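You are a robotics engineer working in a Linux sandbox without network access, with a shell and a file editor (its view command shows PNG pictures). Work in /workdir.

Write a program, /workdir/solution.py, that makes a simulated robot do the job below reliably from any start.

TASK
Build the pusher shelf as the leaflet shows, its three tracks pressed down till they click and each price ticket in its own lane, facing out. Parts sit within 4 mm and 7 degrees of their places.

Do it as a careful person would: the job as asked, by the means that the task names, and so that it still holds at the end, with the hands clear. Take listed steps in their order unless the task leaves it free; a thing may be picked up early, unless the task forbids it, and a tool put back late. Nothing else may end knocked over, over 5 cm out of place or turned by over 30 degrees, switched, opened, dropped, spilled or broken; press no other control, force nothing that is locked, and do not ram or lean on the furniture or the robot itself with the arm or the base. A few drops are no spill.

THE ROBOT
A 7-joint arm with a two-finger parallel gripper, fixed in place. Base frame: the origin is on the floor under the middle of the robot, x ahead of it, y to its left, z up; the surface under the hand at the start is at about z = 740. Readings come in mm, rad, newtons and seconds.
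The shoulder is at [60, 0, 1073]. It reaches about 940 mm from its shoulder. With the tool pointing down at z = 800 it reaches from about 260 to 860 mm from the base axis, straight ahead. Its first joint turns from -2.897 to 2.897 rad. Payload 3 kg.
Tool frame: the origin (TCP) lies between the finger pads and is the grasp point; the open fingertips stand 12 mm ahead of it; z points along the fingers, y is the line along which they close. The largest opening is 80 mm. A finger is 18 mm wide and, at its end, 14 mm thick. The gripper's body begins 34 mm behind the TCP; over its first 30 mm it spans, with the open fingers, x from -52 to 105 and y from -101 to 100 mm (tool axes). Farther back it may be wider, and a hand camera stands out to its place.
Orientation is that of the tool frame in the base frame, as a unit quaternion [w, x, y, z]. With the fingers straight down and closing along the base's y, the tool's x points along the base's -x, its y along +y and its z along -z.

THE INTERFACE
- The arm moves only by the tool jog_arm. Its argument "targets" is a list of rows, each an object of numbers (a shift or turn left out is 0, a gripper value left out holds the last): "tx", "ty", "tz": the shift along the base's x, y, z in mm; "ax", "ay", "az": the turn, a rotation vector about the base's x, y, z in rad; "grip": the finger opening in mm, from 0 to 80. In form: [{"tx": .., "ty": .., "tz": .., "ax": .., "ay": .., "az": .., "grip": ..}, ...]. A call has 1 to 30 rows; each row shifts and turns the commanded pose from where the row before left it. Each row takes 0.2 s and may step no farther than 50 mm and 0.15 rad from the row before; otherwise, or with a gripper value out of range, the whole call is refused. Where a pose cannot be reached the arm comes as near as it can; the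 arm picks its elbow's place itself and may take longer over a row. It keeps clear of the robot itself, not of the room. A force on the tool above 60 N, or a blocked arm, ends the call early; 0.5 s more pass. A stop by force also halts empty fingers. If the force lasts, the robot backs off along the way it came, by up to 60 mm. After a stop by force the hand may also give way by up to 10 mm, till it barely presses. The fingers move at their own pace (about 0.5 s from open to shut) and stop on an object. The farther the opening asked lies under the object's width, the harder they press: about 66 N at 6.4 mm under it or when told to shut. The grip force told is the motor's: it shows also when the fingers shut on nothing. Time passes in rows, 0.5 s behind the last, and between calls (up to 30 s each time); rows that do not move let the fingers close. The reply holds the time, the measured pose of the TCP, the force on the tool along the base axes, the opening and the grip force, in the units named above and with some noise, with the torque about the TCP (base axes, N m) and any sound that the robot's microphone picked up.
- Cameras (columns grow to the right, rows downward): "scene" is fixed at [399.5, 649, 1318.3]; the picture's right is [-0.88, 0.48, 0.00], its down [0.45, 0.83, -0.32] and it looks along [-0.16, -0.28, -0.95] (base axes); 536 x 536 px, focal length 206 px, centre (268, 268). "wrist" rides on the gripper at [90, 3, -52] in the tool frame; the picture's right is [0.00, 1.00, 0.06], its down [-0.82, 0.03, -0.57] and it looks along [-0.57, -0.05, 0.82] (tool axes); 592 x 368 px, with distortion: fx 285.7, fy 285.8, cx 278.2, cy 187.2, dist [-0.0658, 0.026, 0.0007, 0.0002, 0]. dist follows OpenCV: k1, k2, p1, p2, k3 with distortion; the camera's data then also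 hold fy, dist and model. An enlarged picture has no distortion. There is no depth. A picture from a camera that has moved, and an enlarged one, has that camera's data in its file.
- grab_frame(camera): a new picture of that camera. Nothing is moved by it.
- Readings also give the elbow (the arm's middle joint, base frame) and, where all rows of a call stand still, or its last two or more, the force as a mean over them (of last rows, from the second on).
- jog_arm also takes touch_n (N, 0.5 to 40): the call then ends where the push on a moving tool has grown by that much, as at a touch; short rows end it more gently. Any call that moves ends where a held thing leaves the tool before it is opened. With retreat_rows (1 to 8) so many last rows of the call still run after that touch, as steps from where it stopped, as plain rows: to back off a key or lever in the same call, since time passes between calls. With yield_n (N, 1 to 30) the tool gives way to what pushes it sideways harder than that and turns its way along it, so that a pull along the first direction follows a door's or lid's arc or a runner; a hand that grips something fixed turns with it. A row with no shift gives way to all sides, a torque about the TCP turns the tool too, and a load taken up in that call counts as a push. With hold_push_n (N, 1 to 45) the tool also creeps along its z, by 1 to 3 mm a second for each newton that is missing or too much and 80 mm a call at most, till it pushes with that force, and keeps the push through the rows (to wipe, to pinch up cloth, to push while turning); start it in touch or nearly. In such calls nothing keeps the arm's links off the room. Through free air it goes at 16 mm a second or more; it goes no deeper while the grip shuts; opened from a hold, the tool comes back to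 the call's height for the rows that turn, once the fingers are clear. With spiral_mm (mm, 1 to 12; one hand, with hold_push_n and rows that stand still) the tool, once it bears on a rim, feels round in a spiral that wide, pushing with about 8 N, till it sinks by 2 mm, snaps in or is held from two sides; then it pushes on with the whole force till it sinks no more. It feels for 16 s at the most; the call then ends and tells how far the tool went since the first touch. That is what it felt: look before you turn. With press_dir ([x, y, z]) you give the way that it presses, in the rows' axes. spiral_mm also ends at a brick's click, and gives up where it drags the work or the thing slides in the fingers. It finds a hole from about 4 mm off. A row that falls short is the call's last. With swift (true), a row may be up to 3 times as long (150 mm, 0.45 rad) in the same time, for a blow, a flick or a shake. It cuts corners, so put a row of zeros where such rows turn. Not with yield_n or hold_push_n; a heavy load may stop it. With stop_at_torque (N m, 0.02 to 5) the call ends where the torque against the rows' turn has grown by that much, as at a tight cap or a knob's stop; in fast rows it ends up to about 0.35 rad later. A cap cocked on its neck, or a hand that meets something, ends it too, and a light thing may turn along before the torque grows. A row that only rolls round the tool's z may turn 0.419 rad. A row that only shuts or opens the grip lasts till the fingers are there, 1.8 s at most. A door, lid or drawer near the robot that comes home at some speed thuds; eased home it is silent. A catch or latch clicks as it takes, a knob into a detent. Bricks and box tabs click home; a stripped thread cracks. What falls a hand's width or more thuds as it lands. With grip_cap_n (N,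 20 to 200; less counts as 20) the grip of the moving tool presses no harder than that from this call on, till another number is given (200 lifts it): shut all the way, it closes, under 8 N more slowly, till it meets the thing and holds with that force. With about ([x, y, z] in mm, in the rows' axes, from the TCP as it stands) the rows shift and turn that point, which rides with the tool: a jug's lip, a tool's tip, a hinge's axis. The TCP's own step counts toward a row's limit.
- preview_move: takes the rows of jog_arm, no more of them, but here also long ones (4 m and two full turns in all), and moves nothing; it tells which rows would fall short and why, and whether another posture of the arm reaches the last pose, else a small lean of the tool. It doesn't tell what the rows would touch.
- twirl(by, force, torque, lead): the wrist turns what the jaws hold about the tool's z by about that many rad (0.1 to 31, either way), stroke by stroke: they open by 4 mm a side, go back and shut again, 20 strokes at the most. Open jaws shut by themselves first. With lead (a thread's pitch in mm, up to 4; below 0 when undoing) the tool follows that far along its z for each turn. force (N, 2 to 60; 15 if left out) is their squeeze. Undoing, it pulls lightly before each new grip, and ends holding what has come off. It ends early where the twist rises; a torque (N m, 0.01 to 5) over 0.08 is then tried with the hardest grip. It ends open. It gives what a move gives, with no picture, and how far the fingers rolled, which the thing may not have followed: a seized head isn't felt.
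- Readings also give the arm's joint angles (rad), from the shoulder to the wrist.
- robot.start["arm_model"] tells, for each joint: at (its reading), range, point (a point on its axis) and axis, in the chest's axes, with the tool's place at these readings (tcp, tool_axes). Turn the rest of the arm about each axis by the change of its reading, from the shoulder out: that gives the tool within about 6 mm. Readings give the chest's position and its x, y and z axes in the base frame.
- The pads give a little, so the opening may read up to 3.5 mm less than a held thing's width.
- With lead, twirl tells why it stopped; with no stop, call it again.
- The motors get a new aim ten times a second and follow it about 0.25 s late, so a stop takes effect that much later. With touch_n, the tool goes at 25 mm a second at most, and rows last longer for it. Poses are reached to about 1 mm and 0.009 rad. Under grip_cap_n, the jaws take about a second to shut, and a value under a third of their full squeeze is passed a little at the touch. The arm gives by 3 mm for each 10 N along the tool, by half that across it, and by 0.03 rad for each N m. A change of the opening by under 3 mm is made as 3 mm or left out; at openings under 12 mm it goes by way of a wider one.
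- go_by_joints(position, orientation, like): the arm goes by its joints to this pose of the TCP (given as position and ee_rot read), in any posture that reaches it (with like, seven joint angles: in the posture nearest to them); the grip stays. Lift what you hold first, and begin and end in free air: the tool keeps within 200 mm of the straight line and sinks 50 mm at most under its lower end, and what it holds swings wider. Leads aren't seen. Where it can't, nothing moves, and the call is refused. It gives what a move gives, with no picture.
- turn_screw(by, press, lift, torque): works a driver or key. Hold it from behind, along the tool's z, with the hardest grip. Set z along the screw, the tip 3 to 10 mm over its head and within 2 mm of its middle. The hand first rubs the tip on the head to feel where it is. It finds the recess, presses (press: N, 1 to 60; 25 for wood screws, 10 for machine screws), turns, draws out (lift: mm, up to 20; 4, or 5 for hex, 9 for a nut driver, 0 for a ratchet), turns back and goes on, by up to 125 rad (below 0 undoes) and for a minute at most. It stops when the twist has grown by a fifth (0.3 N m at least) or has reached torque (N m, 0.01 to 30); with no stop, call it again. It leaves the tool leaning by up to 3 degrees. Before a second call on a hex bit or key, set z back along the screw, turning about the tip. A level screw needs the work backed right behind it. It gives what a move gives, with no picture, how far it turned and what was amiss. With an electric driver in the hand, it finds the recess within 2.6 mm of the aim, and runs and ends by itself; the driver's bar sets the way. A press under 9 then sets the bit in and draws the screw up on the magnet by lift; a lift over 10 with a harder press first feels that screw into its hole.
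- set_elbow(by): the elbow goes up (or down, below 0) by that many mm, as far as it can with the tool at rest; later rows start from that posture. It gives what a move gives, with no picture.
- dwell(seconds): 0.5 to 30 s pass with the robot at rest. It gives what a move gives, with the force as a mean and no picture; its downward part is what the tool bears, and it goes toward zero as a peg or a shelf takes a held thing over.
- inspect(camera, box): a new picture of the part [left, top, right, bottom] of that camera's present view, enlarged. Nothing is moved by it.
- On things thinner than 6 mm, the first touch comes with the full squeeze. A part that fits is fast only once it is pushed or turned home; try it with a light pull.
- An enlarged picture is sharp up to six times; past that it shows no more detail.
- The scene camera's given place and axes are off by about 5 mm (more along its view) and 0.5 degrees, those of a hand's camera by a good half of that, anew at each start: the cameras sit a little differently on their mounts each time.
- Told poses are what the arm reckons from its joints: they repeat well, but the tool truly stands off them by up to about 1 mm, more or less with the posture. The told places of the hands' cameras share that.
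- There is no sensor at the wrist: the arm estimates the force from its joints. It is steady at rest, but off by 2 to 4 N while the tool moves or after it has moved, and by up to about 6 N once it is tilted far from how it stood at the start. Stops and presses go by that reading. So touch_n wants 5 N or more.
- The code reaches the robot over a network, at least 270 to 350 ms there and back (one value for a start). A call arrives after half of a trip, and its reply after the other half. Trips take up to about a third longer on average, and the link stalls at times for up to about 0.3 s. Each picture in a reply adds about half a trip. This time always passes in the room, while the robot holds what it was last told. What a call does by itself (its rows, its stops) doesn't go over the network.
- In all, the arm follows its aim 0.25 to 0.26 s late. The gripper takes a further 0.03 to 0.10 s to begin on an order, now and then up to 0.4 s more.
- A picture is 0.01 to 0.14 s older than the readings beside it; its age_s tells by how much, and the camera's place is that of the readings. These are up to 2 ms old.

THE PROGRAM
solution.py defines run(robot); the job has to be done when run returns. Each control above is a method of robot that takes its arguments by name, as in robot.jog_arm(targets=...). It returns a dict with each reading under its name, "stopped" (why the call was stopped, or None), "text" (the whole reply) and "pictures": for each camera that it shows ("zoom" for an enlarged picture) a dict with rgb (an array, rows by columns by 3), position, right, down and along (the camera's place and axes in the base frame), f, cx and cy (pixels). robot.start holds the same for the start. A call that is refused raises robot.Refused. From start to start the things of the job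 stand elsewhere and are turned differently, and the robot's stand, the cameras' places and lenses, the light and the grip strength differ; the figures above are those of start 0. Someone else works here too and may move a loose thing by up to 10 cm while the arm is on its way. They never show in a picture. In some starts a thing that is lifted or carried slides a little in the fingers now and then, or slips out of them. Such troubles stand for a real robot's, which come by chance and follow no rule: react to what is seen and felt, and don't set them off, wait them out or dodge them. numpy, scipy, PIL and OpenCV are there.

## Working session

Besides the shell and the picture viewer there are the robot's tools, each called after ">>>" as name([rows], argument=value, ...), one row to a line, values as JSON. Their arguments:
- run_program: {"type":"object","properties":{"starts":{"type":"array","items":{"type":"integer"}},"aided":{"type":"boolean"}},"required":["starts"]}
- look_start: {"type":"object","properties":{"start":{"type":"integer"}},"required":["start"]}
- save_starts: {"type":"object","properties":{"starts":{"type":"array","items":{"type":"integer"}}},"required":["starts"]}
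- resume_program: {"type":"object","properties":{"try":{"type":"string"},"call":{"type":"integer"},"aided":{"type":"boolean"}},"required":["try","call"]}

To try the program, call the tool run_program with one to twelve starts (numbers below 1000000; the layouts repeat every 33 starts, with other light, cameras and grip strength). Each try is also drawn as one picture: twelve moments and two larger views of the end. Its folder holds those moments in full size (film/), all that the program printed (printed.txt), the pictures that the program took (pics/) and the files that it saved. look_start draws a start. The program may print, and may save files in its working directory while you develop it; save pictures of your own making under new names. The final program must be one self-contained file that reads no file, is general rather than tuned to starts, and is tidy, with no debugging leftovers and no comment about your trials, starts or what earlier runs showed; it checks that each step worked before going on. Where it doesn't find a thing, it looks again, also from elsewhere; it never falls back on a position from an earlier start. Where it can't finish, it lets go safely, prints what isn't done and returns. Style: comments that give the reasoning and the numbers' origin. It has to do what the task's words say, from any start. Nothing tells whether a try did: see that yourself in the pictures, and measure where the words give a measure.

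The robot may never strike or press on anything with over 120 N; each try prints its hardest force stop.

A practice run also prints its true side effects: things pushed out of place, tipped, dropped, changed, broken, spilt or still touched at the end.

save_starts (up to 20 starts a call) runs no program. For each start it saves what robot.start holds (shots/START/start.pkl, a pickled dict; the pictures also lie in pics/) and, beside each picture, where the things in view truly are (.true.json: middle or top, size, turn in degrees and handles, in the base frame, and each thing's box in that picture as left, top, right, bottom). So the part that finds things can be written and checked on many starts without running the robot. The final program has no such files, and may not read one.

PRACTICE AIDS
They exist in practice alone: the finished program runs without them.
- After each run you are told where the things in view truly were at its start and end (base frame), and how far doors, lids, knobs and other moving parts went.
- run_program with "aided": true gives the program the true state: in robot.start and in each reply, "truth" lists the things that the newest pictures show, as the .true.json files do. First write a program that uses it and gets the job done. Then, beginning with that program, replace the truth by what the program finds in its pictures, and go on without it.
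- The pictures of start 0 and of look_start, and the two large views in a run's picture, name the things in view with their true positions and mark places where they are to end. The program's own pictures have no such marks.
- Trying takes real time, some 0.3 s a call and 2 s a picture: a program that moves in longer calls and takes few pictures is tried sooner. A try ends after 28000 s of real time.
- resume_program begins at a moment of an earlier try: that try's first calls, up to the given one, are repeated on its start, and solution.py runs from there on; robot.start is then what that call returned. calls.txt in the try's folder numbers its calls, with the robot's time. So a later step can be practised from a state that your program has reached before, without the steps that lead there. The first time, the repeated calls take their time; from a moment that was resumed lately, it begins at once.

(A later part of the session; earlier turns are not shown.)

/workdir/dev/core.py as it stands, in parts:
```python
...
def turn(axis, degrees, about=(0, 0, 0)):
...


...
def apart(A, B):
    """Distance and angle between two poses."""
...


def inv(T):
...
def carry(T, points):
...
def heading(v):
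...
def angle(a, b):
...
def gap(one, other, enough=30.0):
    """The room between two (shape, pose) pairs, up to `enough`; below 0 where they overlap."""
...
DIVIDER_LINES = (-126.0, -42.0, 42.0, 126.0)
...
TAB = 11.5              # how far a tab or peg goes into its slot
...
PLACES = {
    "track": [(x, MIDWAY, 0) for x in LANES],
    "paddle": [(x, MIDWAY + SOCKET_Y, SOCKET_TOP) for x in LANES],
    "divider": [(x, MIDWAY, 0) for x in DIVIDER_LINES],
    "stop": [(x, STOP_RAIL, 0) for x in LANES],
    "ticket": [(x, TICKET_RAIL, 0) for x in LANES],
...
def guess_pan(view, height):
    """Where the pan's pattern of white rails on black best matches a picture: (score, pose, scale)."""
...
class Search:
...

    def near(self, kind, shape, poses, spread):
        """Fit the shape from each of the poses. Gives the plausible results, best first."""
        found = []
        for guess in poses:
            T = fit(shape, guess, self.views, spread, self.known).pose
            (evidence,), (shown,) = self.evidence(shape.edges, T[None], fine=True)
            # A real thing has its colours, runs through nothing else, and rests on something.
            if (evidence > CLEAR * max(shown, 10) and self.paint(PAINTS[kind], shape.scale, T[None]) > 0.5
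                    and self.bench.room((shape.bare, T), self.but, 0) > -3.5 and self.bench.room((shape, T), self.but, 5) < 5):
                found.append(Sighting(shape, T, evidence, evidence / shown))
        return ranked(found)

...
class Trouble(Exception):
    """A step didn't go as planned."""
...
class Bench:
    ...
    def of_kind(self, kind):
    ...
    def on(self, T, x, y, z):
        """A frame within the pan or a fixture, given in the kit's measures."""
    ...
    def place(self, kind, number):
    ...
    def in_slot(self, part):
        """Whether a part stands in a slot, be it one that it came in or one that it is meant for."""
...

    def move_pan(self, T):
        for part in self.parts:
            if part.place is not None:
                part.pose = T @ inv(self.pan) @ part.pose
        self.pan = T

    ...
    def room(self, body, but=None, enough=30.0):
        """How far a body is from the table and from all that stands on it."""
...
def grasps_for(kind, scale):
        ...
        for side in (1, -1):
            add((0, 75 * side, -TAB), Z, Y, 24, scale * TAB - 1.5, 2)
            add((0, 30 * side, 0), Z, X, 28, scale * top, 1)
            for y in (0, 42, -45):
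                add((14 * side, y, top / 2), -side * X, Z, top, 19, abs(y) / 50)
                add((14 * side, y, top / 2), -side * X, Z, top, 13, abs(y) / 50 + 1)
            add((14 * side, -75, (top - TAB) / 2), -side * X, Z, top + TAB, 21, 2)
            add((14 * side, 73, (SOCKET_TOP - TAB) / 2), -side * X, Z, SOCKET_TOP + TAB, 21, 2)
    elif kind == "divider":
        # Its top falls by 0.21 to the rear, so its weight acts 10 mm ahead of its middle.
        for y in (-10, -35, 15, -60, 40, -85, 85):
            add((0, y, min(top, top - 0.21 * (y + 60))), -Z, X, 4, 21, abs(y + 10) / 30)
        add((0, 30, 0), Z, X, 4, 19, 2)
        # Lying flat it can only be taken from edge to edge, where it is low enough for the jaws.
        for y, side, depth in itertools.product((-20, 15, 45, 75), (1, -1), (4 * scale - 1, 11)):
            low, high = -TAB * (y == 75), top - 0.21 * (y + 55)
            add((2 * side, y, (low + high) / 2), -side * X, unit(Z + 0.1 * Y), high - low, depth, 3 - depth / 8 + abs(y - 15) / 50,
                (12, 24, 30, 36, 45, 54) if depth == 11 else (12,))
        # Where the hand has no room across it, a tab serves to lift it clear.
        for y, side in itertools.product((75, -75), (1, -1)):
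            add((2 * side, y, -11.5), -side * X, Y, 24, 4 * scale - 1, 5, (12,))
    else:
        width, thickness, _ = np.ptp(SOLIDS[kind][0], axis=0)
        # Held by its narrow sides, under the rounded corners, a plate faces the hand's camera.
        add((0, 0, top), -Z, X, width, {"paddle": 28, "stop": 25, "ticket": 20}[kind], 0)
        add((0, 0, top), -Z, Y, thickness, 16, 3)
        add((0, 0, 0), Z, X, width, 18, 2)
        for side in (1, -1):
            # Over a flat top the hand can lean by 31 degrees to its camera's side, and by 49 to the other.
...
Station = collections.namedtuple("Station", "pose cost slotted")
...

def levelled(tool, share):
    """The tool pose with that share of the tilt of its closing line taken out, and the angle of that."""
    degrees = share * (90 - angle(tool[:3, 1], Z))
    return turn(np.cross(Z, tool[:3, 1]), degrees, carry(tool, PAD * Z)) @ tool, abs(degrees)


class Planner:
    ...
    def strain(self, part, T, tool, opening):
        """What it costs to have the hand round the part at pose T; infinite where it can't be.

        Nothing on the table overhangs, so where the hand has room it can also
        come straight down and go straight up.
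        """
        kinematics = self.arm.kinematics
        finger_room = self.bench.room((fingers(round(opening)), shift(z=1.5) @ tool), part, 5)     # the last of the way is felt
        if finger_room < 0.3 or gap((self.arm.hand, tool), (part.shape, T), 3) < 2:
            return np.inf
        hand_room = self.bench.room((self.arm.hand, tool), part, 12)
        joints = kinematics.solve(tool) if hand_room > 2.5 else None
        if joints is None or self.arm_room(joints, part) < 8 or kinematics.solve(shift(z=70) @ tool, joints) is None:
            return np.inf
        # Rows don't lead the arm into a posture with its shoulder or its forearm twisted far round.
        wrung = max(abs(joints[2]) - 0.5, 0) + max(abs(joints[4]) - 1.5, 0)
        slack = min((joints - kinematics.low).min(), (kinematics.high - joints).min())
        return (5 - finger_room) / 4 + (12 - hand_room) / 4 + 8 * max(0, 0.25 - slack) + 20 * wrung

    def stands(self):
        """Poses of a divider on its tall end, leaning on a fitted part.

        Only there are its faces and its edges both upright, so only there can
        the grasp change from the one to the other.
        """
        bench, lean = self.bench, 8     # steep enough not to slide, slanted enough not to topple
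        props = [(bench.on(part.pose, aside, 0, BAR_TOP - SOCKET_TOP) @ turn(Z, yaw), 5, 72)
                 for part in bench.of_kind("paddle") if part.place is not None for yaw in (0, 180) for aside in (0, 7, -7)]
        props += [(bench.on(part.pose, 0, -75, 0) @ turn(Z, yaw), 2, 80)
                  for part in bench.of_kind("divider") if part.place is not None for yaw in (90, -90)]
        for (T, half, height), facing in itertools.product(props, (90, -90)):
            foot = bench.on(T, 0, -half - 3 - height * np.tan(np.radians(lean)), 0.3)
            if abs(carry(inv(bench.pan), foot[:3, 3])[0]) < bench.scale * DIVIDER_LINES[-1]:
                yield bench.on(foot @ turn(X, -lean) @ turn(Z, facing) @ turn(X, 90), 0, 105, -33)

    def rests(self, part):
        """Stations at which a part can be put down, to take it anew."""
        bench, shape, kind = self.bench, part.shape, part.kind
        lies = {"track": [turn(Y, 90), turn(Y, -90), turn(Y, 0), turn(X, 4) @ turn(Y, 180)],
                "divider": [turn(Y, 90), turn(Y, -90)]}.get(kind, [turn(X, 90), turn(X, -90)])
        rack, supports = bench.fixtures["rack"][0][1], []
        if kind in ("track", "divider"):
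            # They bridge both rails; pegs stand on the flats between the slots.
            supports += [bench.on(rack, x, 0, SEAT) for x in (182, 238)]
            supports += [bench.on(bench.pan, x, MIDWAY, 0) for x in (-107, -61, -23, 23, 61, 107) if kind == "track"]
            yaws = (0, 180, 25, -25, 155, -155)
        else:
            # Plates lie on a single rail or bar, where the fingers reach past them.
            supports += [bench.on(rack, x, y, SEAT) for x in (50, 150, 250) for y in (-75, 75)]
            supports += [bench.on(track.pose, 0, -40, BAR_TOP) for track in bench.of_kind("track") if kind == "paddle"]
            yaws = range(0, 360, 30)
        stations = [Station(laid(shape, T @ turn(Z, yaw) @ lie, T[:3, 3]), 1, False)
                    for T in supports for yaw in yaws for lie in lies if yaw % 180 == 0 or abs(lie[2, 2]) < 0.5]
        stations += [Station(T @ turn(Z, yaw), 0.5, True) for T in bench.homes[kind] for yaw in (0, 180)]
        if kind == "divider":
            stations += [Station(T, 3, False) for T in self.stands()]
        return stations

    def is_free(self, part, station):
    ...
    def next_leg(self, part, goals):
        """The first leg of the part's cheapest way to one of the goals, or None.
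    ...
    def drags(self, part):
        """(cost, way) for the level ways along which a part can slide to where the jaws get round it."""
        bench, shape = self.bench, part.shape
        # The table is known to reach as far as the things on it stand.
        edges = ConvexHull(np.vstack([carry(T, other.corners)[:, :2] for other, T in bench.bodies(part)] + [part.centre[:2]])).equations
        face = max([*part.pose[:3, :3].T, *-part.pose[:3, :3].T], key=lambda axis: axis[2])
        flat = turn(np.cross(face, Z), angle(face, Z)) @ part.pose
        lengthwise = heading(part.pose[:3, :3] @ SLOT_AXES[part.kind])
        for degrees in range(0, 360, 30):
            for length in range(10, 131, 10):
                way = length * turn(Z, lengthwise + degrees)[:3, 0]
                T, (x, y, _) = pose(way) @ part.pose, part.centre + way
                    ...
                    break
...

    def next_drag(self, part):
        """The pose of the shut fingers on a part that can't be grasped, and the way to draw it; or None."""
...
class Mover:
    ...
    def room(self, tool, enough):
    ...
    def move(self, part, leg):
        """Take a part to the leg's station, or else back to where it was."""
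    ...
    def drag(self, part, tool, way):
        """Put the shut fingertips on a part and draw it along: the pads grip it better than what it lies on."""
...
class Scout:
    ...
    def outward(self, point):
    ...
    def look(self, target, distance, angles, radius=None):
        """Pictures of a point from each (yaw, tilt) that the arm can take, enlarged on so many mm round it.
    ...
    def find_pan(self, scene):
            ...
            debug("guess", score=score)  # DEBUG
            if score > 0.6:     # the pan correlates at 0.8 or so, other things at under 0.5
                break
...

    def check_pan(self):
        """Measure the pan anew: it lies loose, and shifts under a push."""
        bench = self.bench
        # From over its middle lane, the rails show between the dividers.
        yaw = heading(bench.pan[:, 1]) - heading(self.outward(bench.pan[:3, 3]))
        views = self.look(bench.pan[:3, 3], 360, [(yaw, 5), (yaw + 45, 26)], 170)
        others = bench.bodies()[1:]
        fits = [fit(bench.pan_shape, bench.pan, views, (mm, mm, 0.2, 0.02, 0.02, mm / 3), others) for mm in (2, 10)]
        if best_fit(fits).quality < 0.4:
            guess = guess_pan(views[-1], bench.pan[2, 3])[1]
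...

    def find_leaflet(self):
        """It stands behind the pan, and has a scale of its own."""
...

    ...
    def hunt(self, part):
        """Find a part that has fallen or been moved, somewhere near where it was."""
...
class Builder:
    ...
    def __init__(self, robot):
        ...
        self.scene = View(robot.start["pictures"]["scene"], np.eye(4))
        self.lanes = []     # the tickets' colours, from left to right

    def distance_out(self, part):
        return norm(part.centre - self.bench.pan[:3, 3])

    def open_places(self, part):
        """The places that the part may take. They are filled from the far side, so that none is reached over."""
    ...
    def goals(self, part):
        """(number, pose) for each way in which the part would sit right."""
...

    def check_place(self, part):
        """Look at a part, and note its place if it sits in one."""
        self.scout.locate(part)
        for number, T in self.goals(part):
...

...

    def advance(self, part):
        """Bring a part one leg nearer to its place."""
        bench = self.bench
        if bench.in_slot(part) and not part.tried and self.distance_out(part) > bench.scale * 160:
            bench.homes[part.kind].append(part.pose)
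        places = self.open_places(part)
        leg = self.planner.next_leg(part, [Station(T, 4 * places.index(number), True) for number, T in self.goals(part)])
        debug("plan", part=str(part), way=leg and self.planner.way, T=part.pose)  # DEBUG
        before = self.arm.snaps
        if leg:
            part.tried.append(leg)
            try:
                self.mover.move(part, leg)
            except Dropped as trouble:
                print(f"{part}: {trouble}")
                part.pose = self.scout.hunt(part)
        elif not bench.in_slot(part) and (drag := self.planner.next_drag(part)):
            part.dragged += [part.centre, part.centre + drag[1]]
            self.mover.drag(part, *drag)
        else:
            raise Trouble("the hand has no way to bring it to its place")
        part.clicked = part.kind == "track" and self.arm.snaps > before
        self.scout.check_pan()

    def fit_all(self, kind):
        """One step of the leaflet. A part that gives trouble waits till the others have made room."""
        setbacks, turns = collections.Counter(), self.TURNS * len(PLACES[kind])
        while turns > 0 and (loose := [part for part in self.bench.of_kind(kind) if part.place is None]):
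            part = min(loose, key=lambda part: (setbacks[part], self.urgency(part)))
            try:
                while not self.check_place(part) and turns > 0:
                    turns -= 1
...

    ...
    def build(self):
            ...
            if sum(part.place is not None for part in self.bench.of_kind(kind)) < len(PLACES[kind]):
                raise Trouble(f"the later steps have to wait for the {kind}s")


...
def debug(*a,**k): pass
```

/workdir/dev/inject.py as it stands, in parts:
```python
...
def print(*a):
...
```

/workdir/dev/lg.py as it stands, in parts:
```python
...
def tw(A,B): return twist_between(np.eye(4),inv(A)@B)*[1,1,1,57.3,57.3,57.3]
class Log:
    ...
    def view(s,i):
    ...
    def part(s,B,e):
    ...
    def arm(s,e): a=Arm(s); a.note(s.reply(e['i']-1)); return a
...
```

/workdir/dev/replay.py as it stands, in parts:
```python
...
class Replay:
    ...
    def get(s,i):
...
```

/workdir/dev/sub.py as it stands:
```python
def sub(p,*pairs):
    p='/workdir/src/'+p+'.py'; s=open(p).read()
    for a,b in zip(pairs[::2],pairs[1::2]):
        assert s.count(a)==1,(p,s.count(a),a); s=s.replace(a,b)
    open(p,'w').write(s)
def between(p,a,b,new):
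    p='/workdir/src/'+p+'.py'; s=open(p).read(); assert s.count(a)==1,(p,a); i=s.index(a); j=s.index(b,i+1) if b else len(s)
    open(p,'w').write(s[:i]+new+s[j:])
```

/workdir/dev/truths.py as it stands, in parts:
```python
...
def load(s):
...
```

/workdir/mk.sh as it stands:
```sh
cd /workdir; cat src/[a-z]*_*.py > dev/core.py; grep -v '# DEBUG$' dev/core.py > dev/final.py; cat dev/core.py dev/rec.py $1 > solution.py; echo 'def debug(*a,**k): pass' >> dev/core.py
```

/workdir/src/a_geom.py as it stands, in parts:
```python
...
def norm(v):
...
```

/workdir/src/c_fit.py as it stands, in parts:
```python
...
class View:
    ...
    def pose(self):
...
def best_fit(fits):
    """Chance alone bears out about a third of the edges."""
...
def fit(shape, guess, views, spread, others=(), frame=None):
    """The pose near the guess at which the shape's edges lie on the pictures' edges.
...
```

```bash
cd /workdir && python dev/why.py 15:101 111 15:110 119; sed -n '108,113p' runs/015_start101/ev.txt | cut -c1-200; python dev/ep.py 15:101 15:110 | grep -i 'div\|==\|~4' | cut -c1-560; nproc; free -g | head -2
```

```text
111 divider [-204.5  -30.8   27.6] ~4:25>66(10) 4:54>36(5) {'start-fing': 442, 'start-ok': 14, 'pan-hand': 44, 'pan-fing': 112, 'pan-ok': 73, 'slot-fing': 109, 'slot-ok': 8, 'pan-self': 176, 'pan-ik': 32, 'stand-ok': 41, 'stand-lift': 1, 'stand-ik': 4} 2.5s
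119 divider [-239.1   67.9   29.1] 4:24>66(7) 4:66>24(6) {'start-fing': 444, 'start-ok': 18, 'pan-fing': 120, 'pan-ok': 80, 'slot-fing': 128, 'pan-self': 184, 'slot-ok': 2, 'pan-hand': 40, 'pan-ik': 19, 'stand-fing': 2, 'stand-hand': 1, 'stand-ok': 2} 2.3s
107@330 locate kind=paddle c=((12.96,0.23)) d=[0.2 0.5 0.3]
108@330 placed d=[-0.1 -0.5 -1.7 -0.4 -0.2 0.6]
109@334 locate kind=divider c=((25,0.22)) d=[1.6 0.3 -0.1]
110@334 neighbour c=((8.15,0.08)) d=[-4.4 -1.4 0.7 0.3 3.6 0.3]
111@334 plan part=divider way=~4:25>66f(10) 4:54>36s(5)
112@339 take short=4.21 off=[-1.7 0.1 -3.9 -0.1 0.1 -0.1] w=3.79 opening=17.40
== runs/015_start101
  74[49:1>0s(0)] t0/48 !INJECT 79Hpad(150,129,-19|1) 83[~49:11>12f(2) 49:55>35s(7)] t0/48 90[49:55>35s(7)] t-4/48 lo0 OK
  111[~4:25>66f(10) 4:54>36s(5)] t4/17 !thing is in  117[4:24>66f(7) 4:54>36s(5)] t1/4 !INJECT 122Hdiv(-228,-38,-4|79) 127[None] !hand has no  132[4:0>0s(0)] t1/4 lo-1 OK
  142[4:0>0s(0)] t0/4 !INJECT 147Hdiv(-310,-113,-2|1) 152[23:0>0f(2) 62:30>52f(4) 4:54>36s(5)] t-1/21 159[62:30>52f(4) 4:54>36s(5)] t0/61 165L- 166Hdiv(129,-81,93|69) 168[4:57>36s(7)] t-0/6 lo10 174settle0.62/0.00 pan0.74[-7.  1. -0.  1.] 176L(-77,-80,13|0) 180[62:36>46f(8) 4:54>36s(7)] t0/55 !fingers miss 183L(-52,-72,12|1) 185[56:36>46f(10) 4:54>36s(6)] t-0/53 189slid[3,-2,0,0,-1,-9] 191L- 192Hdiv(52,69,53|56) 194[None] !hand has no  198[~4:12>12s(6)] t3/4 lo-2 OK
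== runs/015_start110
  114[None] !hand has no  119[4:24>66f(7) 4:66>24s(6)] t0/4 !INJECT 124Hdiv(-122,49,1|3) 128[~24:3>0f(2) 64:36>46f(6) 4:66>24s(6)] t-2/22 136[64:36>46f(6) 4:66>24s(6)] t-0/62 140slid[0,-8,1,0,0,-1] 142L(60,19,54|23) 144[~4:56>45s(16)] t0/11 147Hdiv(199,83,-19|17) 150[~58:9>0f(5) 58:45>37f(5) 4:66>24s(6)] t-4/56 156L(-471,44,-3|0) 157[~58:45>37f(5) 4:66>24s(6)] t1/55 161slid[1,-6,1,0,0,1] 163L(-34,-28,14|1) 165[72:1>0f(1) 64:36>46f(6) 4:66>24s(6)] t0/71 172[64:36>46f(10) 4:66>24s(6)] t-1/64 178L(50,9,39|28) 180[64:27> OK
  220[4:0>0s(0)] t-0/4 !INJECT 225Hdiv(-275,-5,-1|9) 230[63:28>46f(5) 4:66>24s(6)] t1/0 !fingers miss 233L(-299,-16,-1|7) 237[24:7>0f(1) 64:30>52f(4) 4:66>24s(7)] t-4/23 243L(-413,39,-3|0) 245[64:30>52f(4) 4:66>24s(8)] t0/64 251L(135,-85,96|69) 252[4:57>36s(5) 4:0>0s(0)] t-1/4 lo1 261[4:0>0s(0)] t0/4 lo-1 OK
  283[24:17>0f(1) 64:30>52f(4) 4:66>24s(7)] t-3/23 290[64:30>52f(4) 4:66>24s(7)] t-0/64 298[~4:0>0s(5)] t0/4 lo26 lo25 305Hdiv(-204,26,-1|84) pan0.10[ 4. -3. -0.  0.] 308[4:5>0s(0)] t-0/4 lo29 lo28 316slid[0,21,10,22,0,0] pan0.09[ 2. -3. -0.  0.] 319[4:13>12s(0)] t-0/4 lo28 lo28 327slid[0,18,3,17,0,1] pan0.09[-2. -2.  0.  0.] 329L(-207,26,-1|85) 330[4:5>0s(0)] t-0/4 lo28 lo28 338slid[0,23,12,17,0,0] pan0.09[-1. -2.  0.  0.] 340L(-125,40,65|88) 341L(-112,41,0|79) 342[4:11>0s(0)] t-0/7 lo10 348settle0.60/0.80 sp11 lo11 OK
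2
               total        used        free      shared  buff/cache   available
Mem:               3           0           3           0           0           3
```

```bash
cd /workdir && cat > /tmp/l.py <<'E'
import pickle,glob,numpy as np
for d in sorted(glob.glob('runs/01[2-5]_*')):
    try: ev=pickle.load(open(d+'/ev.pkl','rb'))
    except: continue
    st=[e for e in ev if e['name']=='stock']
    if not st: continue
    f=lambda e:[int(np.degrees(np.arcsin(T[2,0]))) for k,T,c,p in sorted(e['parts'],key=lambda p:np.linalg.norm(p[1][:3,3]-e['pan'][:3,3])) if k=='divider']
    pl=[e for e in ev if e['name']=='plan' and e['part']=='divider']
    print(d[5:],f(st[0]),pl and f(pl[0]),[e['way'] for e in pl][:4])
E
python /tmp/l.py; sed -n 1,60p src/a_geom.py
```

```text
012_start3 [0, 0, 0, 0] [0, 0, 0, 0] ['4:0>0s(0)', '4:0>0s(0)', '4:0>0s(0)', '4:0>0s(0)']
013_start0 [0, 0, 0, 0] [0, 0, 0, 0] ['4:0>0s(0)', '4:0>0s(0)', '4:0>0s(0)', '4:0>0s(0)']
013_start1 [0, 0, 0, 0] [0, 0, 0, 0] ['4:0>0s(0)', '4:0>0s(0)', None, '4:16>12s(1)']
013_start12 [0, 0, 0, 0] [0, 0, 0, 0] ['4:12>12s(0)', '4:12>12s(0)', '4:12>12s(0)', '4:0>0s(0)']
013_start26 [0, 27, -9, -28] [] []
013_start7 [0, 0, 0, 0] [0, 0, 0, 0] ['4:0>0s(0)', '4:0>0s(0)', '4:0>0s(0)', '4:0>0s(0)']
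013_start9 [0, 0, 0, 0] [0, 0, 0, 0] ['4:12>12s(1)', '4:12>12s(1)', '4:0>0s(0)', '4:0>0s(0)']
014_start104 [0, 0, 0, 0] [0, 0, 0, 0] ['4:0>0s(0)', '4:12>12s(0)', '4:12>12s(0)', '4:0>0s(0)']
014_start105 [0, 0, 0, 0] [0, 0, 0, 0] ['4:0>0s(0)', '4:0>0s(0)', '4:0>0s(0)', '4:0>0s(0)']
014_start109 [0, 0, 0, 0] [0, 0, 0, 0] ['4:0>0s(0)', '4:0>0s(0)', '4:0>0s(0)', '4:11>0s(0)']
014_start112 [0, 0, 0, 0] [0, 0, 0, 0] ['4:0>0s(0)', '4:0>0s(0)', '4:0>0s(0)', '4:0>0s(0)']
014_start125 [0, 0, 0, 0] [0, 0, 0, 0] ['4:0>0s(0)', '4:0>0s(0)', '4:0>0s(0)', '4:0>0s(0)']
015_start101 [0, 0, 0, 0] [-11, -3, 0, 0] ['~4:25>66f(10) 4:54>36s(5)', '4:24>66f(7) 4:54>36s(5)', None, '4:0>0s(0)']
015_start103 [0, 0, 0, 0] [11, 0, 0, 0] ['4:11>0s(0)', '71:51>46f(9) 4:66>24s(6)', '4:17>12s(1)', '4:11>0s(0)']
015_start107 [0, 0, 0, 0] [0, 0, 0, 0] ['4:0>0s(0)', '4:0>0s(0)', '4:0>0s(0)', '61:36>46f(7) 4:54>36s(5)']
015_start110 [0, 0, 0, 0] [-11, 0, 0, 0] [None, '4:24>66f(7) 4:66>24s(6)', '~24:3>0f(2) 64:36>46f(6) 4:66>24s(6)', '64:36>46f(6) 4:66>24s(6)']
import collections
import contextlib
import functools
import itertools

import cv2
import numpy as np
from scipy.ndimage import grey_closing, maximum_filter1d
from scipy.optimize import least_squares
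from scipy.spatial import ConvexHull
from scipy.spatial.transform import Rotation

# ----------------------------------------------------------------------------
# Poses: 4 x 4 matrices, lengths in mm. Angles are in degrees, except in
# rotation vectors and joint readings.
# ----------------------------------------------------------------------------

X, Y, Z = np.eye(3)


def pose(position=(0, 0, 0), axes=None):
    T = np.eye(4)
    T[:3, 3] = position
    if axes is not None:
        T[:3, :3] = axes
    return T


def shift(x=0.0, y=0.0, z=0.0):
    return pose((x, y, z))


def turn(axis, degrees, about=(0, 0, 0)):
    R = Rotation.from_rotvec(unit(axis) * np.radians(degrees)).as_matrix()
    return pose(about - R @ about, R)


def from_twist(twist):
    return pose(twist[:3], Rotation.from_rotvec(twist[3:]).as_matrix())


def nudged(T, twist):
    """T shifted and turned about its own origin, along the outer frame's axes."""
    return pose(T[:3, 3] + twist[:3], Rotation.from_rotvec(twist[3:]).as_matrix() @ T[:3, :3])


def twist_between(A, B):
    """The twist for which nudged(A, twist) is B."""
    return np.r_[B[:3, 3] - A[:3, 3], Rotation.from_matrix(B[:3, :3] @ A[:3, :3].T).as_rotvec()]


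def apart(A, B):
    """Distance and angle between two poses."""
    twist = twist_between(A, B)
    return norm(twist[:3]), np.degrees(norm(twist[3:]))


def inv(T):
    return pose(-T[:3, :3].T @ T[:3, 3], T[:3, :3].T)
```

```bash
cd /workdir && python dev/see.py 15:110 251.01 178.0 15:101 166.01 15:103 263.0; cat > /tmp/l.py <<'E'
import sys; sys.path.insert(0,'dev')
from lg import *
for r,ns in (('15:110',(245,251,172,178,290,296,297)),('15:101',(159,166,167)),('15:103',(257,263,264))):
    L=Log(r)
    for n in ns:
        e=L.ev[n]; P=inv(e['pan'])
        T=e['legs'][0][2] if e['name']=='plan' else e['found'][0] if e.get('found') else None
        if T is None: print(r,n,e['name']); continue
        T=P@T; s=e['scale']; print(r,n,e['name'],'foot',carry(T,s*np.array([0,-105,0]))/s,carry(T,s*np.array([0,-105,65]))/s,'top',carry(T,s*np.array([0,105,0]))/s,[p[3] for p in e['parts'] if p[0]=='divider'])
E
python /tmp/l.py
```

```text
15:110 245 plan foot [109.8 -87.    0.3] [109.8 -22.    0.3] top [139.  -87.  208.3] [None, None, 3, None]
15:110 251 locate foot [ 99.2 -86.6  -0.8] [ 99.  -21.6  -0.8] top [174.4 -86.5 195.2] [None, None, 3, None]
15:110 172 plan foot [40.  72.9 12.3] [-25.   72.9  12.3] top [ 40.  102.1 220.3] [None, None, None, None]
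15:110 178 locate foot [ 55.5 -87.2  -3. ] [ -6.9 -97.1  12.3] top [ 45.8 104.9  81.2] [None, None, None, None]
15:110 290 plan foot [ 58.2 -87.    0.3] [ 58.2 -22.    0.3] top [ 29.  -87.  208.3] [1, 2, 3, None]
15:110 296 locate foot [129.5 -84.7  -0.1] [132.6 -84.5  64.8] top [128.2 125.2  -0.8] [1, 2, 3, None]
15:110 297 locate foot [127.  -84.7  -0.7] [132.4 -84.7  64.1] top [126.4 125.3  -0.8] [1, 2, 3, None]
15:101 159 plan foot [109.8 -87.    0.3] [109.8 -22.    0.3] top [139.  -87.  208.3] [None, None, None, 3]
15:101 166 hunt foot [ 99.2 -86.1   0.2] [ 99.1 -21.1   0.1] top [174.  -85.8 196.4] [None, None, None, 3]
15:101 167 locate foot [ 99.  -86.7  -0.2] [ 98.9 -21.7  -0.3] top [174.3 -86.1 195.9] [None, None, None, 3]
15:103 257 plan foot [109.8 -87.    0.3] [109.8 -22.    0.3] top [139.  -87.  208.3] [None, 3, None, 2]
15:103 263 locate foot [ 99.1 -87.5   0.8] [ 99.2 -22.5   0.7] top [174.4 -87.3 196.8] [None, 3, None, 2]
15:103 264 neighbour
```

View /tmp/a.png

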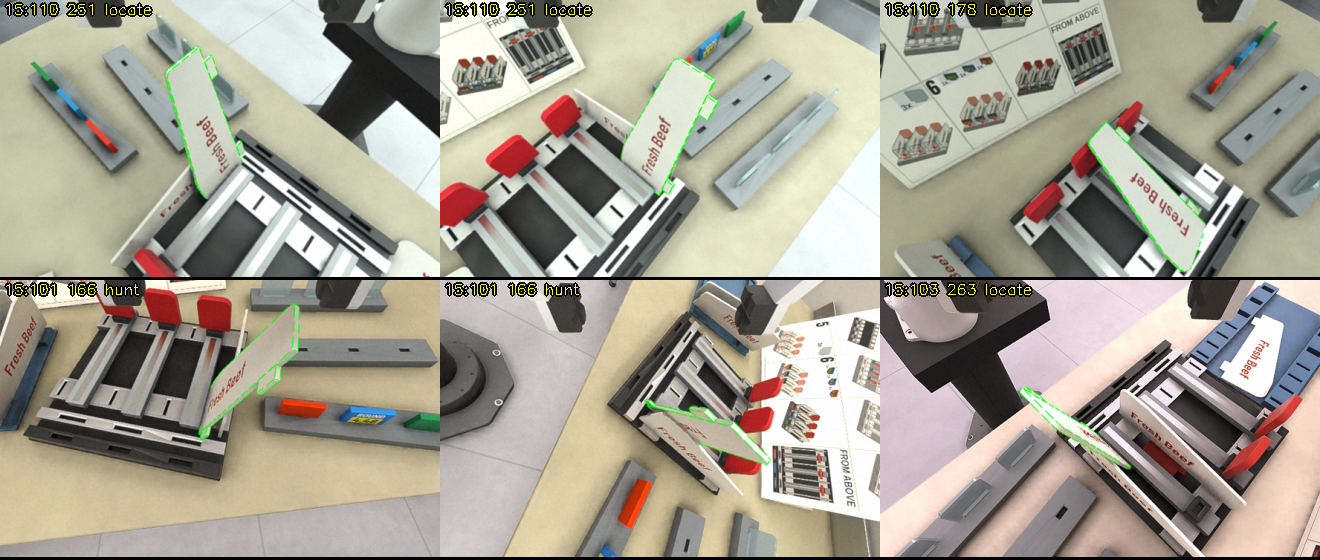

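```bash
cd /workdir && sed -n '169,177p' runs/015_start101/ev.txt | cut -c1-170; python dev/see.py 15:101 170 172 174
```

```text
168@510 plan part=divider way=4:57>36s(7)
169@516 take short=-0.07 off=[0.0 -0.2 0.1 0.2 -0.0 0.7] w=3.79 opening=5.60
170@517 A q=0.96 d=[-0.2 0.4 0.5 0.3 0.0 0.1]
171@518 haul n=37 top=216
172@521 B q0=0.95 q=0.96 d=[0.0 -0.1 -0.3 -0.1 0.0 0.0]
173@524 lower d=[-0.4 1.3 9.6 0.2 -0.1 0.1]
174@527 B settle=(0.62,0.00)
175@535 pan q=0.74 d=[-7.0 0.8 -0.1 0.6]
176@541 locate kind=divider c=((37,0.23),(34,0.18)) d=[-53.8 134.9 -28.9]
```

View /tmp/a.png

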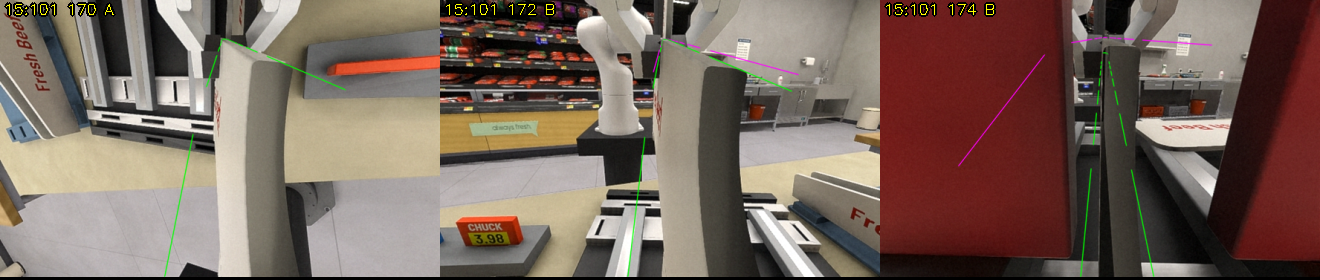

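```bash
cd /workdir && cat > /tmp/l.py <<'E'
import pickle,glob,numpy as np
for d in sorted(glob.glob('runs/015_*')):
    ev=pickle.load(open(d+'/ev.pkl','rb')); out=[]
    for n,e in enumerate(ev):
        if e['name']=='INJECT' and e['load'] in('stop',):
            P=np.linalg.inv(e['pan']); s=[]
            for m in range(n+1,n+4):
                h=ev[m]
                if h['name']=='hunt': s.append((m,(P@np.r_[h['spot'],1])[:2].round().tolist(),[(round(float(a),1),round(float(b),2)) for a,b in h['c']],[(P@T)[:3,3].round().tolist() for T in h['found'][:1]]))
            print(d[5:],s)
E
python /tmp/l.py
```

```text
015_start101 [(255, [179.0, 86.0], [(23.0, 0.32)], [[281.0, 191.0, -22.0]])]
015_start101 [(318, [205.0, -90.0], [(29.4, 0.33)], [[242.0, 51.0, -22.0]])]
015_start103 [(325, [50.0, -132.0], [], []), (326, [50.0, -132.0], [], [])]
015_start107 [(265, [129.0, -116.0], [(28.1, 0.3)], [[173.0, -123.0, -19.0]])]
015_start107 [(288, [0.0, -115.0], [(24.2, 0.25)], [[-8.0, -97.0, 5.0]])]
015_start110 [(387, [14.0, -120.0], [], []), (388, [14.0, -120.0], [(6.9, 0.09)], [[295.0, -182.0, -4.0]])]
```

```bash
cd /workdir && python dev/see.py 15:103 325.01 15:110 387.01 15:107 307.01; sed -n '296,309p' runs/015_start107/ev.txt | cut -c1-130
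```

```text
295@974 B q0=0.66 q=0.91 d=[0.1 -14.5 -6.3 -14.6 -0.0 0.3]
296@977 lower d=[-0.5 0.1 2.7 0.4 0.3 -0.1]
297@984 pan q=0.76 d=[-0.1 -0.1 0.0 0.0]
298@988 locate kind=stop c=() d=()
299@994 hunt kind=stop c=((29,0.29))
300@1000 locate kind=stop c=((25,0.26)) d=[-0.0 -0.2 0.5]
301@1000 plan part=stop way=56:2>0f(1) 56:45>45s(6) 56:24>24s(3)
302@1006 take short=0.51 off=[0.2 -0.1 -0.7 -0.2 0.2 0.2] w=56 opening=55
303@1007 A q=0.91 d=[-0.4 0.8 0.3 1.3 0.1 0.1]
304@1008 haul n=47 top=131
305@1011 B q0=0.81 q=0.81 d=[-0.0 0.0 0.2 0.0 0.0 -0.0]
306@1020 pan q=0.75 d=[0.4 -0.3 0.0 -0.1]
307@1026 locate kind=stop c=() d=()
308@1032 hunt kind=stop c=()
```

View /tmp/a.png

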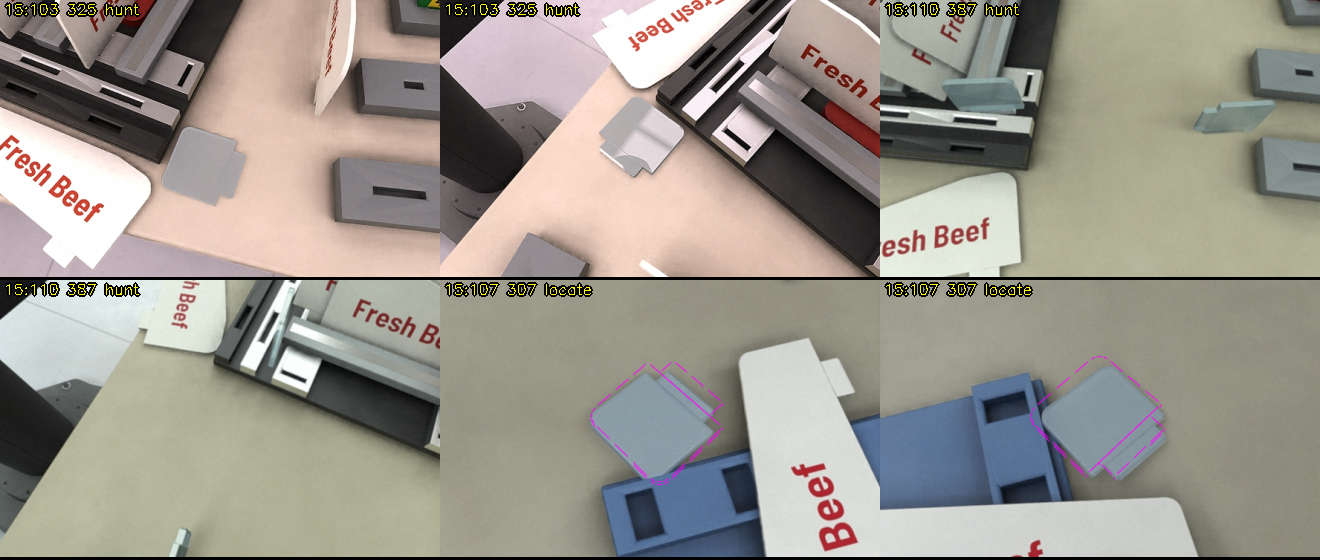

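```bash
cd /workdir && python dev/ep.py 15:107 15:103 | cut -c1-480 | head -14
```

```text
== runs/015_start107
  17[18:29>60f(5) 26:0>0s(0)] t1/0 !fingers miss 23[18:0>0s(0)] t1/18 !INJECT 28Htra(-90,23,-6|90) 31[~26:7>12s(1)] t0/26 lo0 OK
  85[49:1>0s(0)] t0/48 !INJECT 90Hpad(272,-38,6|90) 93[49:1>0s(0)] t-0/49 lo-2 OK
  136[4:0>0s(0)] t-0/4 !INJECT 141Hdiv(-150,-123,-2|0) 144[61:36>46f(7) 4:54>36s(5)] t1/53 !fingers miss 147L(-291,-124,-5|79) 148[4:11>0s(0)] t-0/4 !INJECT 153Hdiv(-140,-36,-12|19) 157[~56:7>0f(6) 56:45>37f(5) 4:54>36s(5)] t-2/22 !fingers miss 160L(-120,-33,-0|5) 162[61:5>0f(1) 61:36>46f(5) 4:54>36s(5)] t-0/25 !fingers miss 165L(-108,-36,0|6) 166L(-107,-32,-1|5) 168[None] !hand has no  170L(-106,-28,-2|4) 172[None] 174L- 175Hdiv(-176,-159,-19|7) 176L(-114,-163,-22|0) 178[23:
  283[56:24>24s(3)] t-0/56 !INJECT 288Hsto(-8,-97,5|33) 291[56:11>45s(3) 56:24>24s(3)] t-1/56 295slid[0,-14,-6,-15,0,0] lo3 298L- 299Hsto(342,-190,-2|2) 301[56:2>0f(1) 56:45>45s(6) 56:24>24s(3)] t1/55 307L- 308Hsto- 309Hsto(-434,-219,-1|39) 310L- 311Hsto- 312Hsto(-469,-57,-13|26) 313L- 314Hsto- 315Hsto(-367,-248,-20|28) !an't be made STOCK 330[~56:1>0f(1) 56:45>45s(6) 56:24>24s(3)] t0/55 339[~56:45>45s(5) 56:24>24s(3)] t0/56 lo2 347[56:24>24s(3)] t-1/56 lo-2 OK
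  385[None] !hand has no  391[55:13>12s(0)] t-0/54 lo-1 OK
  403[55:24>24s(4)] t0/55 !INJECT 408Htic(67,-126,26|90) 412[None] DRAG20 415L(53,-156,-19|5) 418[43:10>12f(2) 55:54>37s(8) 55:13>12s(3)] t0/42 424L(-467,-235,-1|1) 427[55:54>37s(8) 55:13>12s(3)] t-0/55 lo2 437[55:12>12s(3)] t-0/55 lo-1 OK
  449[8:13>14s(0) 55:13>12s(0)] t-0/7 !INJECT 454Htic(268,-32,-20|2) 458[~55:1>0f(4) 55:54>37s(8) 55:13>12s(0)] t0/54 467[55:32>61s(8) 55:24>24s(4)] t0/54 lo1 476[~55:24>24s(4)] t-1/55 lo-1 OK
== runs/015_start103
  35[21:10>10s(0)] t0/21 !INJECT 40Htra(-112,-78,14|1) 44[13:12>12f(1) 21:52>38s(8)] t-0/13 51[21:52>38s(8)] t-0/21 lo1 OK
  74[56:1>0s(0)] t1/56 !INJECT 79Hpad(46,46,-8|2) 82[None] !hand has no  86[56:1>0s(0)] t1/56 lo-3 OK
  107[None] !hand has no  110[None] 141[4:11>0s(0)] t1/4 !INJECT 146Hdiv(-161,-52,38|18) 152[71:51>46f(9) 4:66>24s(6)] t0/0 !fingers miss 158[4:17>12s(1)] t1/4 lo-1 OK
  170[4:11>0s(0)] t0/4 !INJECT 175Hdiv(-199,-3,2|4) 180[69:36>46f(18) 4:46>45s(5)] t8/80 !thing is in  186[4:11>0s(0)] t-0/4 lo-1 OK
  199[26:5>0f(1) 71:0>0f(0) 71:30>52f(4) 4:66>24s(6)] t-2/26 203slid[1,0,1,0,6,0] 207[~71:2>0f(0) 71:30>52f(4) 4:66>24s(6)] t4/80 !thing is in  210L(-311,16,-9|6) 213[None] DRAG20 216L(-320,16,0|2) 219[None] 225L(-293,20,-4|2) 228[None] DRAG20 241[71:3>0f(4) 64:0>0f(1) 64:30>52f(5) 4:66>24s(6)] t-3/70 249[~64:0>0f(1) 64:30>52f(5) 4:66>24s(6)] t-1/63 253slid[-9,0,0,0,-1,-13] 257[64:30>52f(5) 4:66>24s(6)] t0/64 261slid[-16,4,-1,1,-3,-27] 263L(148,-94,107|69) 265[4:68>24s(6)] t0
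```

```bash
cd /workdir/dev && cat > /tmp/e.py <<'E'
from sub import *
between('f_plan','    def stands(self):','    def rests(self, part):','''    def stands(self):
        """Poses of a divider on its tall end, leaning on a fitted one, with a track to catch its foot.

        Only there are its faces and its edges both upright, so only there can
        the grasp change from the one to the other.
        """
        bench = self.bench
        props = [part.pose for part in bench.of_kind("divider") if part.place is not None]
        for prop, yaw, facing in itertools.product(props, (90, -90), (90, -90)):
            # The track is 28 mm from the prop, which makes a lean of 15 degrees.
            foot = bench.on(bench.on(prop, 0, -75, 0.3) @ turn(Z, yaw), 0, -24, 0)
            if abs(carry(inv(bench.pan), foot[:3, 3])[0]) < bench.scale * DIVIDER_LINES[-1]:
                yield bench.on(foot @ turn(X, -13) @ turn(Z, facing) @ turn(X, 90), 0, 105, -33)

''')
sub('f_plan','''        stations += [Station(T @ turn(Z, yaw), 0.5, True) for T in bench.homes[kind] for yaw in (0, 180)]
        if kind == "divider":
            stations += [Station(T, 3, False) for T in self.stands()]
        return stations
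''','''        if kind == "divider":
            # One that stands is never laid down, as it is so hard to raise.
            stations = [] if bench.in_slot(part) else stations + [Station(T, 3, False) for T in self.stands()]
        return stations + [Station(T @ turn(Z, yaw), 0.5, True) for T in bench.homes[kind] for yaw in (0, 180)]
''',
'''        if finger_room < 0.3 or gap((self.arm.hand, tool), (part.shape, T), 3) < 2:
            return np.inf
        hand_room = self.bench.room((self.arm.hand, tool), part, 12)
''','''        if finger_room < 0.3:
            return np.inf
        hand_room = self.bench.room((self.arm.hand, tool), part, gap((self.arm.hand, tool), (part.shape, T), 12))
''',
'''high - low, depth, 3 - depth / 8 + abs(y - 15) / 50,''','''high - low, depth, 5 - depth / 4 + abs(y) / 25,''',
'''        # Where the hand has no room across it, a tab serves to lift it clear.
''','''        # A tab has parallel edges, and serves better to lift it off the table.
''',
'''24, 4 * scale - 1, 5, (12,))''','''24, 4 * scale - 1, 3.5 + y / 75, (12,))''',
'''        flat = turn(np.cross(face, Z), angle(face, Z)) @ part.pose
''','''        flat = righted(part.pose, face)
''',
'''def levelled(tool, share):''','''def righted(T, up):
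    """The pose turned about the middle of its tabs till the direction `up` is vertical."""
    return turn(np.cross(up, Z), angle(up, Z), carry(T, -TAB / 2 * Z)) @ T


def levelled(tool, share):''')
sub('d2_search','''                    and self.bench.room((shape.bare, T), self.but, 0) > -3.5 and self.bench.room((shape, T), self.but, 5) < 5):
''','''                    and self.bench.room((shape.bare, T), self.but, 0) > -3.5 and self.bench.room((shape, T), self.but, 5) < 5
                    and not self.is_known(shape, T)):
''','''    def near(self, kind, shape, poses, spread):''','''    def is_known(self, shape, T):
        """Whether this is only a known part over again, a little off where it was last seen."""
        return any(other is shape and norm(carry(T, shape.centre) - carry(P, shape.centre)) < 15
                   and abs(np.diag(inv(T) @ P)).min() > 0.9 for other, P in self.known)

    def near(self, kind, shape, poses, spread):''')
between('h_look','    def check_pan(self):','    def find_leaflet(self):','''    def fit_pan(self, guess, views, mm):
        bench, moved = self.bench, guess @ inv(self.bench.pan)
        others = [part.body if part.place is None else (part.shape, moved @ part.pose) for part in bench.parts]
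        return fit(bench.pan_shape, guess, views, (mm, mm, 0.2, 0.02, 0.02, mm / 3), others)

    def check_pan(self):
        """Measure the pan anew: it lies loose, and shifts under a push."""
        bench = self.bench
        for aside in (0, 60, -60, 120):
            # From over its middle lane, the rails show between the dividers.
            yaw = heading(bench.pan[:, 1]) - heading(self.outward(bench.pan[:3, 3]))
            views = self.look(bench.pan[:3, 3], 360, [(yaw, 5), (yaw + 45, 26)], 170)
            best = best_fit(self.fit_pan(bench.pan, views, mm) for mm in (2, 10))
            debug("pan", q=best.quality, d=tw(bench.pan, best.pose)[[0, 1, 2, 5]], views=views)  # DEBUG
            if best.quality > 0.45:     # a true fit has 0.6 and more, a false one under 0.3
                bench.move_pan(best.pose)
                return
            views = self.look(bench.pan[:3, 3], 520, [(yaw + aside, 22)], 300)
            best = self.fit_pan(guess_pan(views[0], bench.pan[2, 3])[1], views, 8)
            if best.quality > 0.35:
                bench.move_pan(best.pose)
        raise Trouble("the pan can't be made out")

''')
sub('f_plan','''    def move_pan(self, T):
''','''    def move_pan(self, seen):
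        T = pose((*seen[:2, 3], self.pan[2, 3])) @ turn(Z, heading(seen[:, 0]))
''')
between('i_build','    def advance(self, part):','    def fit_all(self, kind):','''    def advance(self, part):
        """Bring a part one leg nearer to its place."""
        bench, planner, seated = self.bench, self.planner, self.bench.in_slot(part)
        if seated and not part.tried and self.distance_out(part) > bench.scale * 160:
            bench.homes[part.kind].append(righted(part.pose, part.pose[:3, 2]))
        places = self.open_places(part)
        leg = planner.next_leg(part, [Station(T, 4 * places.index(number), True) for number, T in self.goals(part)])
        waits = seated or any(norm(carry(rest.pose, part.shape.centre) - part.centre) < 10 for rest in planner.rests(part))
        if not leg and not waits:
            # With no way to its place for now, it is at least put out of the others' way.
            leg = planner.next_leg(part, planner.rests(part))
        debug("plan", part=str(part), way=leg and self.planner.way, T=part.pose)  # DEBUG
        before = self.arm.snaps
        if leg:
            part.tried.append(leg)
            self.pan_in_doubt = True
            try:
                self.mover.move(part, leg)
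            except Dropped as trouble:
                print(f"{part}: {trouble}")
                self.check_pan()
                part.pose = self.scout.hunt(part)
        elif not seated and self.setbacks[part] and (drag := planner.next_drag(part)):
            part.dragged += [part.centre, part.centre + drag[1]]
            self.pan_in_doubt = True
            self.mover.drag(part, *drag)
        else:
            raise Trouble("the hand has no way to bring it to its place")
        part.clicked = part.kind == "track" and self.arm.snaps > before

''')
sub('i_build','''        self.lanes = []     # the tickets' colours, from left to right
''','''        self.lanes = []     # the tickets' colours, from left to right
        self.setbacks = collections.Counter()
        self.pan_in_doubt = False
''','''    def check_place(self, part):
        """Look at a part, and note its place if it sits in one."""
''','''    def check_pan(self):
        if self.pan_in_doubt:
            self.scout.check_pan()
            self.pan_in_doubt = False

    def check_place(self, part):
        """Look at a part, and note its place if it sits in one."""
        self.check_pan()
''','''        setbacks, turns = collections.Counter(), self.TURNS * len(PLACES[kind])
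''','''        setbacks, turns = self.setbacks, self.TURNS * len(PLACES[kind])
''','''                raise Trouble(f"the later steps have to wait for the {kind}s")''','''                raise Trouble(f"the {kind}s couldn't all be fitted")''')
sub('h_look','the pan correlates at 0.8 or so,','the pan correlates at 0.7 to 0.9,')
E
python /tmp/e.py 2>&1 || PYTHONPATH=. python /tmp/e.py; cd ..; sh mk.sh; sed -n '/^def fit/,$p' src/c_fit.py | head -70
cat > /tmp/l.py <<'E'
import sys; sys.path.insert(0,'dev')
from lg import *
qs=[]
for d in sorted(glob.glob('runs/01[34]_*')):
    try: L=Log(d)
    except Exception: continue
    P=[e for e in L.ev if e['name']=='pan']
    if len(P)<12: continue
    print(d[5:],'minq %.2f'%min(e['q'] for e in P),end=' ')
    for e in (P[len(P)//2],P[-1]):
        ii=[i for i in range(e['i']-8,e['i']) if L.log[i][0]=='inspect'][-2:]
        for i in ii:
            s,T,sc=guess_pan(L.view(i),e['pan'][2,3]); print('%.2f'%s,np.round(apart(T,e['pan'])),end=' ')
    print()
    qs.append(1)
    if len(qs)>4: break
E
python /tmp/l.py
```

```text
Traceback (most recent call last):
  File "/tmp/e.py", line 1, in <module>
    from sub import *
ModuleNotFoundError: No module named 'sub'
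def fit(shape, guess, views, spread, others=(), frame=None):
    """The pose near the guess at which the shape's edges lie on the pictures' edges.

    spread: how far off the guess may be, as (mm, mm, mm, deg, deg, deg) along and
    about the axes of `frame` (by default the shape's own axes, at its centre).
    Parallel edges make many local optima, so the first round starts from a cloud
    of poses; two more rounds polish its winner.
    """
    if frame is None:
        frame = guess @ pose(shape.centre)
    spread = np.r_[spread[:3], np.radians(spread[3:])]
    sway = (levers(carry(inv(frame) @ guess, shape.corners)) * spread[3:]).max()
    cloud = np.random.default_rng(0).normal(0, 0.7, (500, 6))
    cloud[0] = 0
    state, result = np.zeros(6), Fit(guess)
    for reach, starts in ((1.5 * (spread[:3].max() + sway), cloud), (1, cloud[:1]), (0, cloud[:1])):
        scans = [EdgeScan(shape, result.pose, view, reach, others) for view in views]
        middle, gain, weight, offsets, strengths = (
            np.concatenate([getattr(s, name) for s in scans]).astype(np.float32)
            for name in ("middle", "gain", "weight", "offsets", "strengths"))
        if weight.sum() < 2:
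            return Fit(guess)
        gain = gain @ frame[:3, :3]
        slope = (np.c_[gain, np.cross(carry(inv(frame), middle), gain)] * spread).astype(np.float32)
        # Edges are good to about a pixel, shapes and camera poses to half a mm.
        fine = np.hypot(1.3, 0.8 * norm(gain)).astype(np.float32)
        steps = starts.astype(np.float32)
        rough = np.hypot(fine, 0.5 * norm(slope)) if len(steps) > 1 else 1.5 * fine
        scores = match_edges(steps @ slope.T, offsets, strengths, rough)[1] @ weight
        steps = steps[np.argsort(-scores)[:40]]
        for tolerance in np.geomspace(rough, fine, 6):
            aims, agreement = match_edges(steps @ slope.T, offsets, strengths, tolerance)
            trust = 3 * weight * agreement / tolerance ** 2
            normal = (slope.T * trust[:, None]) @ slope + np.eye(6)
            steps = np.linalg.solve(normal, ((trust * aims) @ slope - state)[..., None])[..., 0]
        scores = match_edges(steps @ slope.T, offsets, strengths, fine)[1] @ weight
        best = np.argmax(scores - 0.5 * norm(state + steps) ** 2)
        state = state + steps[best]
        result = Fit(frame @ from_twist(state * spread) @ inv(frame) @ guess, scores[best] / weight.sum(), weight.sum())
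    return result


013_start0 minq 0.87 0.44 [135.   1.] 0.49 [5. 1.] 0.40 [366.  79.] 0.48 [326. 154.] 
013_start1 minq 0.83 0.46 [82.  2.] 0.52 [3. 2.] 0.39 [320.  38.] 0.47 [346. 147.] 
013_start12 minq 0.63 0.42 [257.  89.] 0.46 [12.  1.] 0.36 [116. 179.] 0.45 [365. 161.] 
013_start7 minq 0.42 0.40 [5. 2.] 0.43 [344. 177.] 0.40 [238. 163.] 0.44 [338. 177.] 
013_start9 minq 0.66 0.47 [79.  2.] 0.50 [5. 2.] 0.41 [75.  2.] 0.46 [350. 152.] 
```

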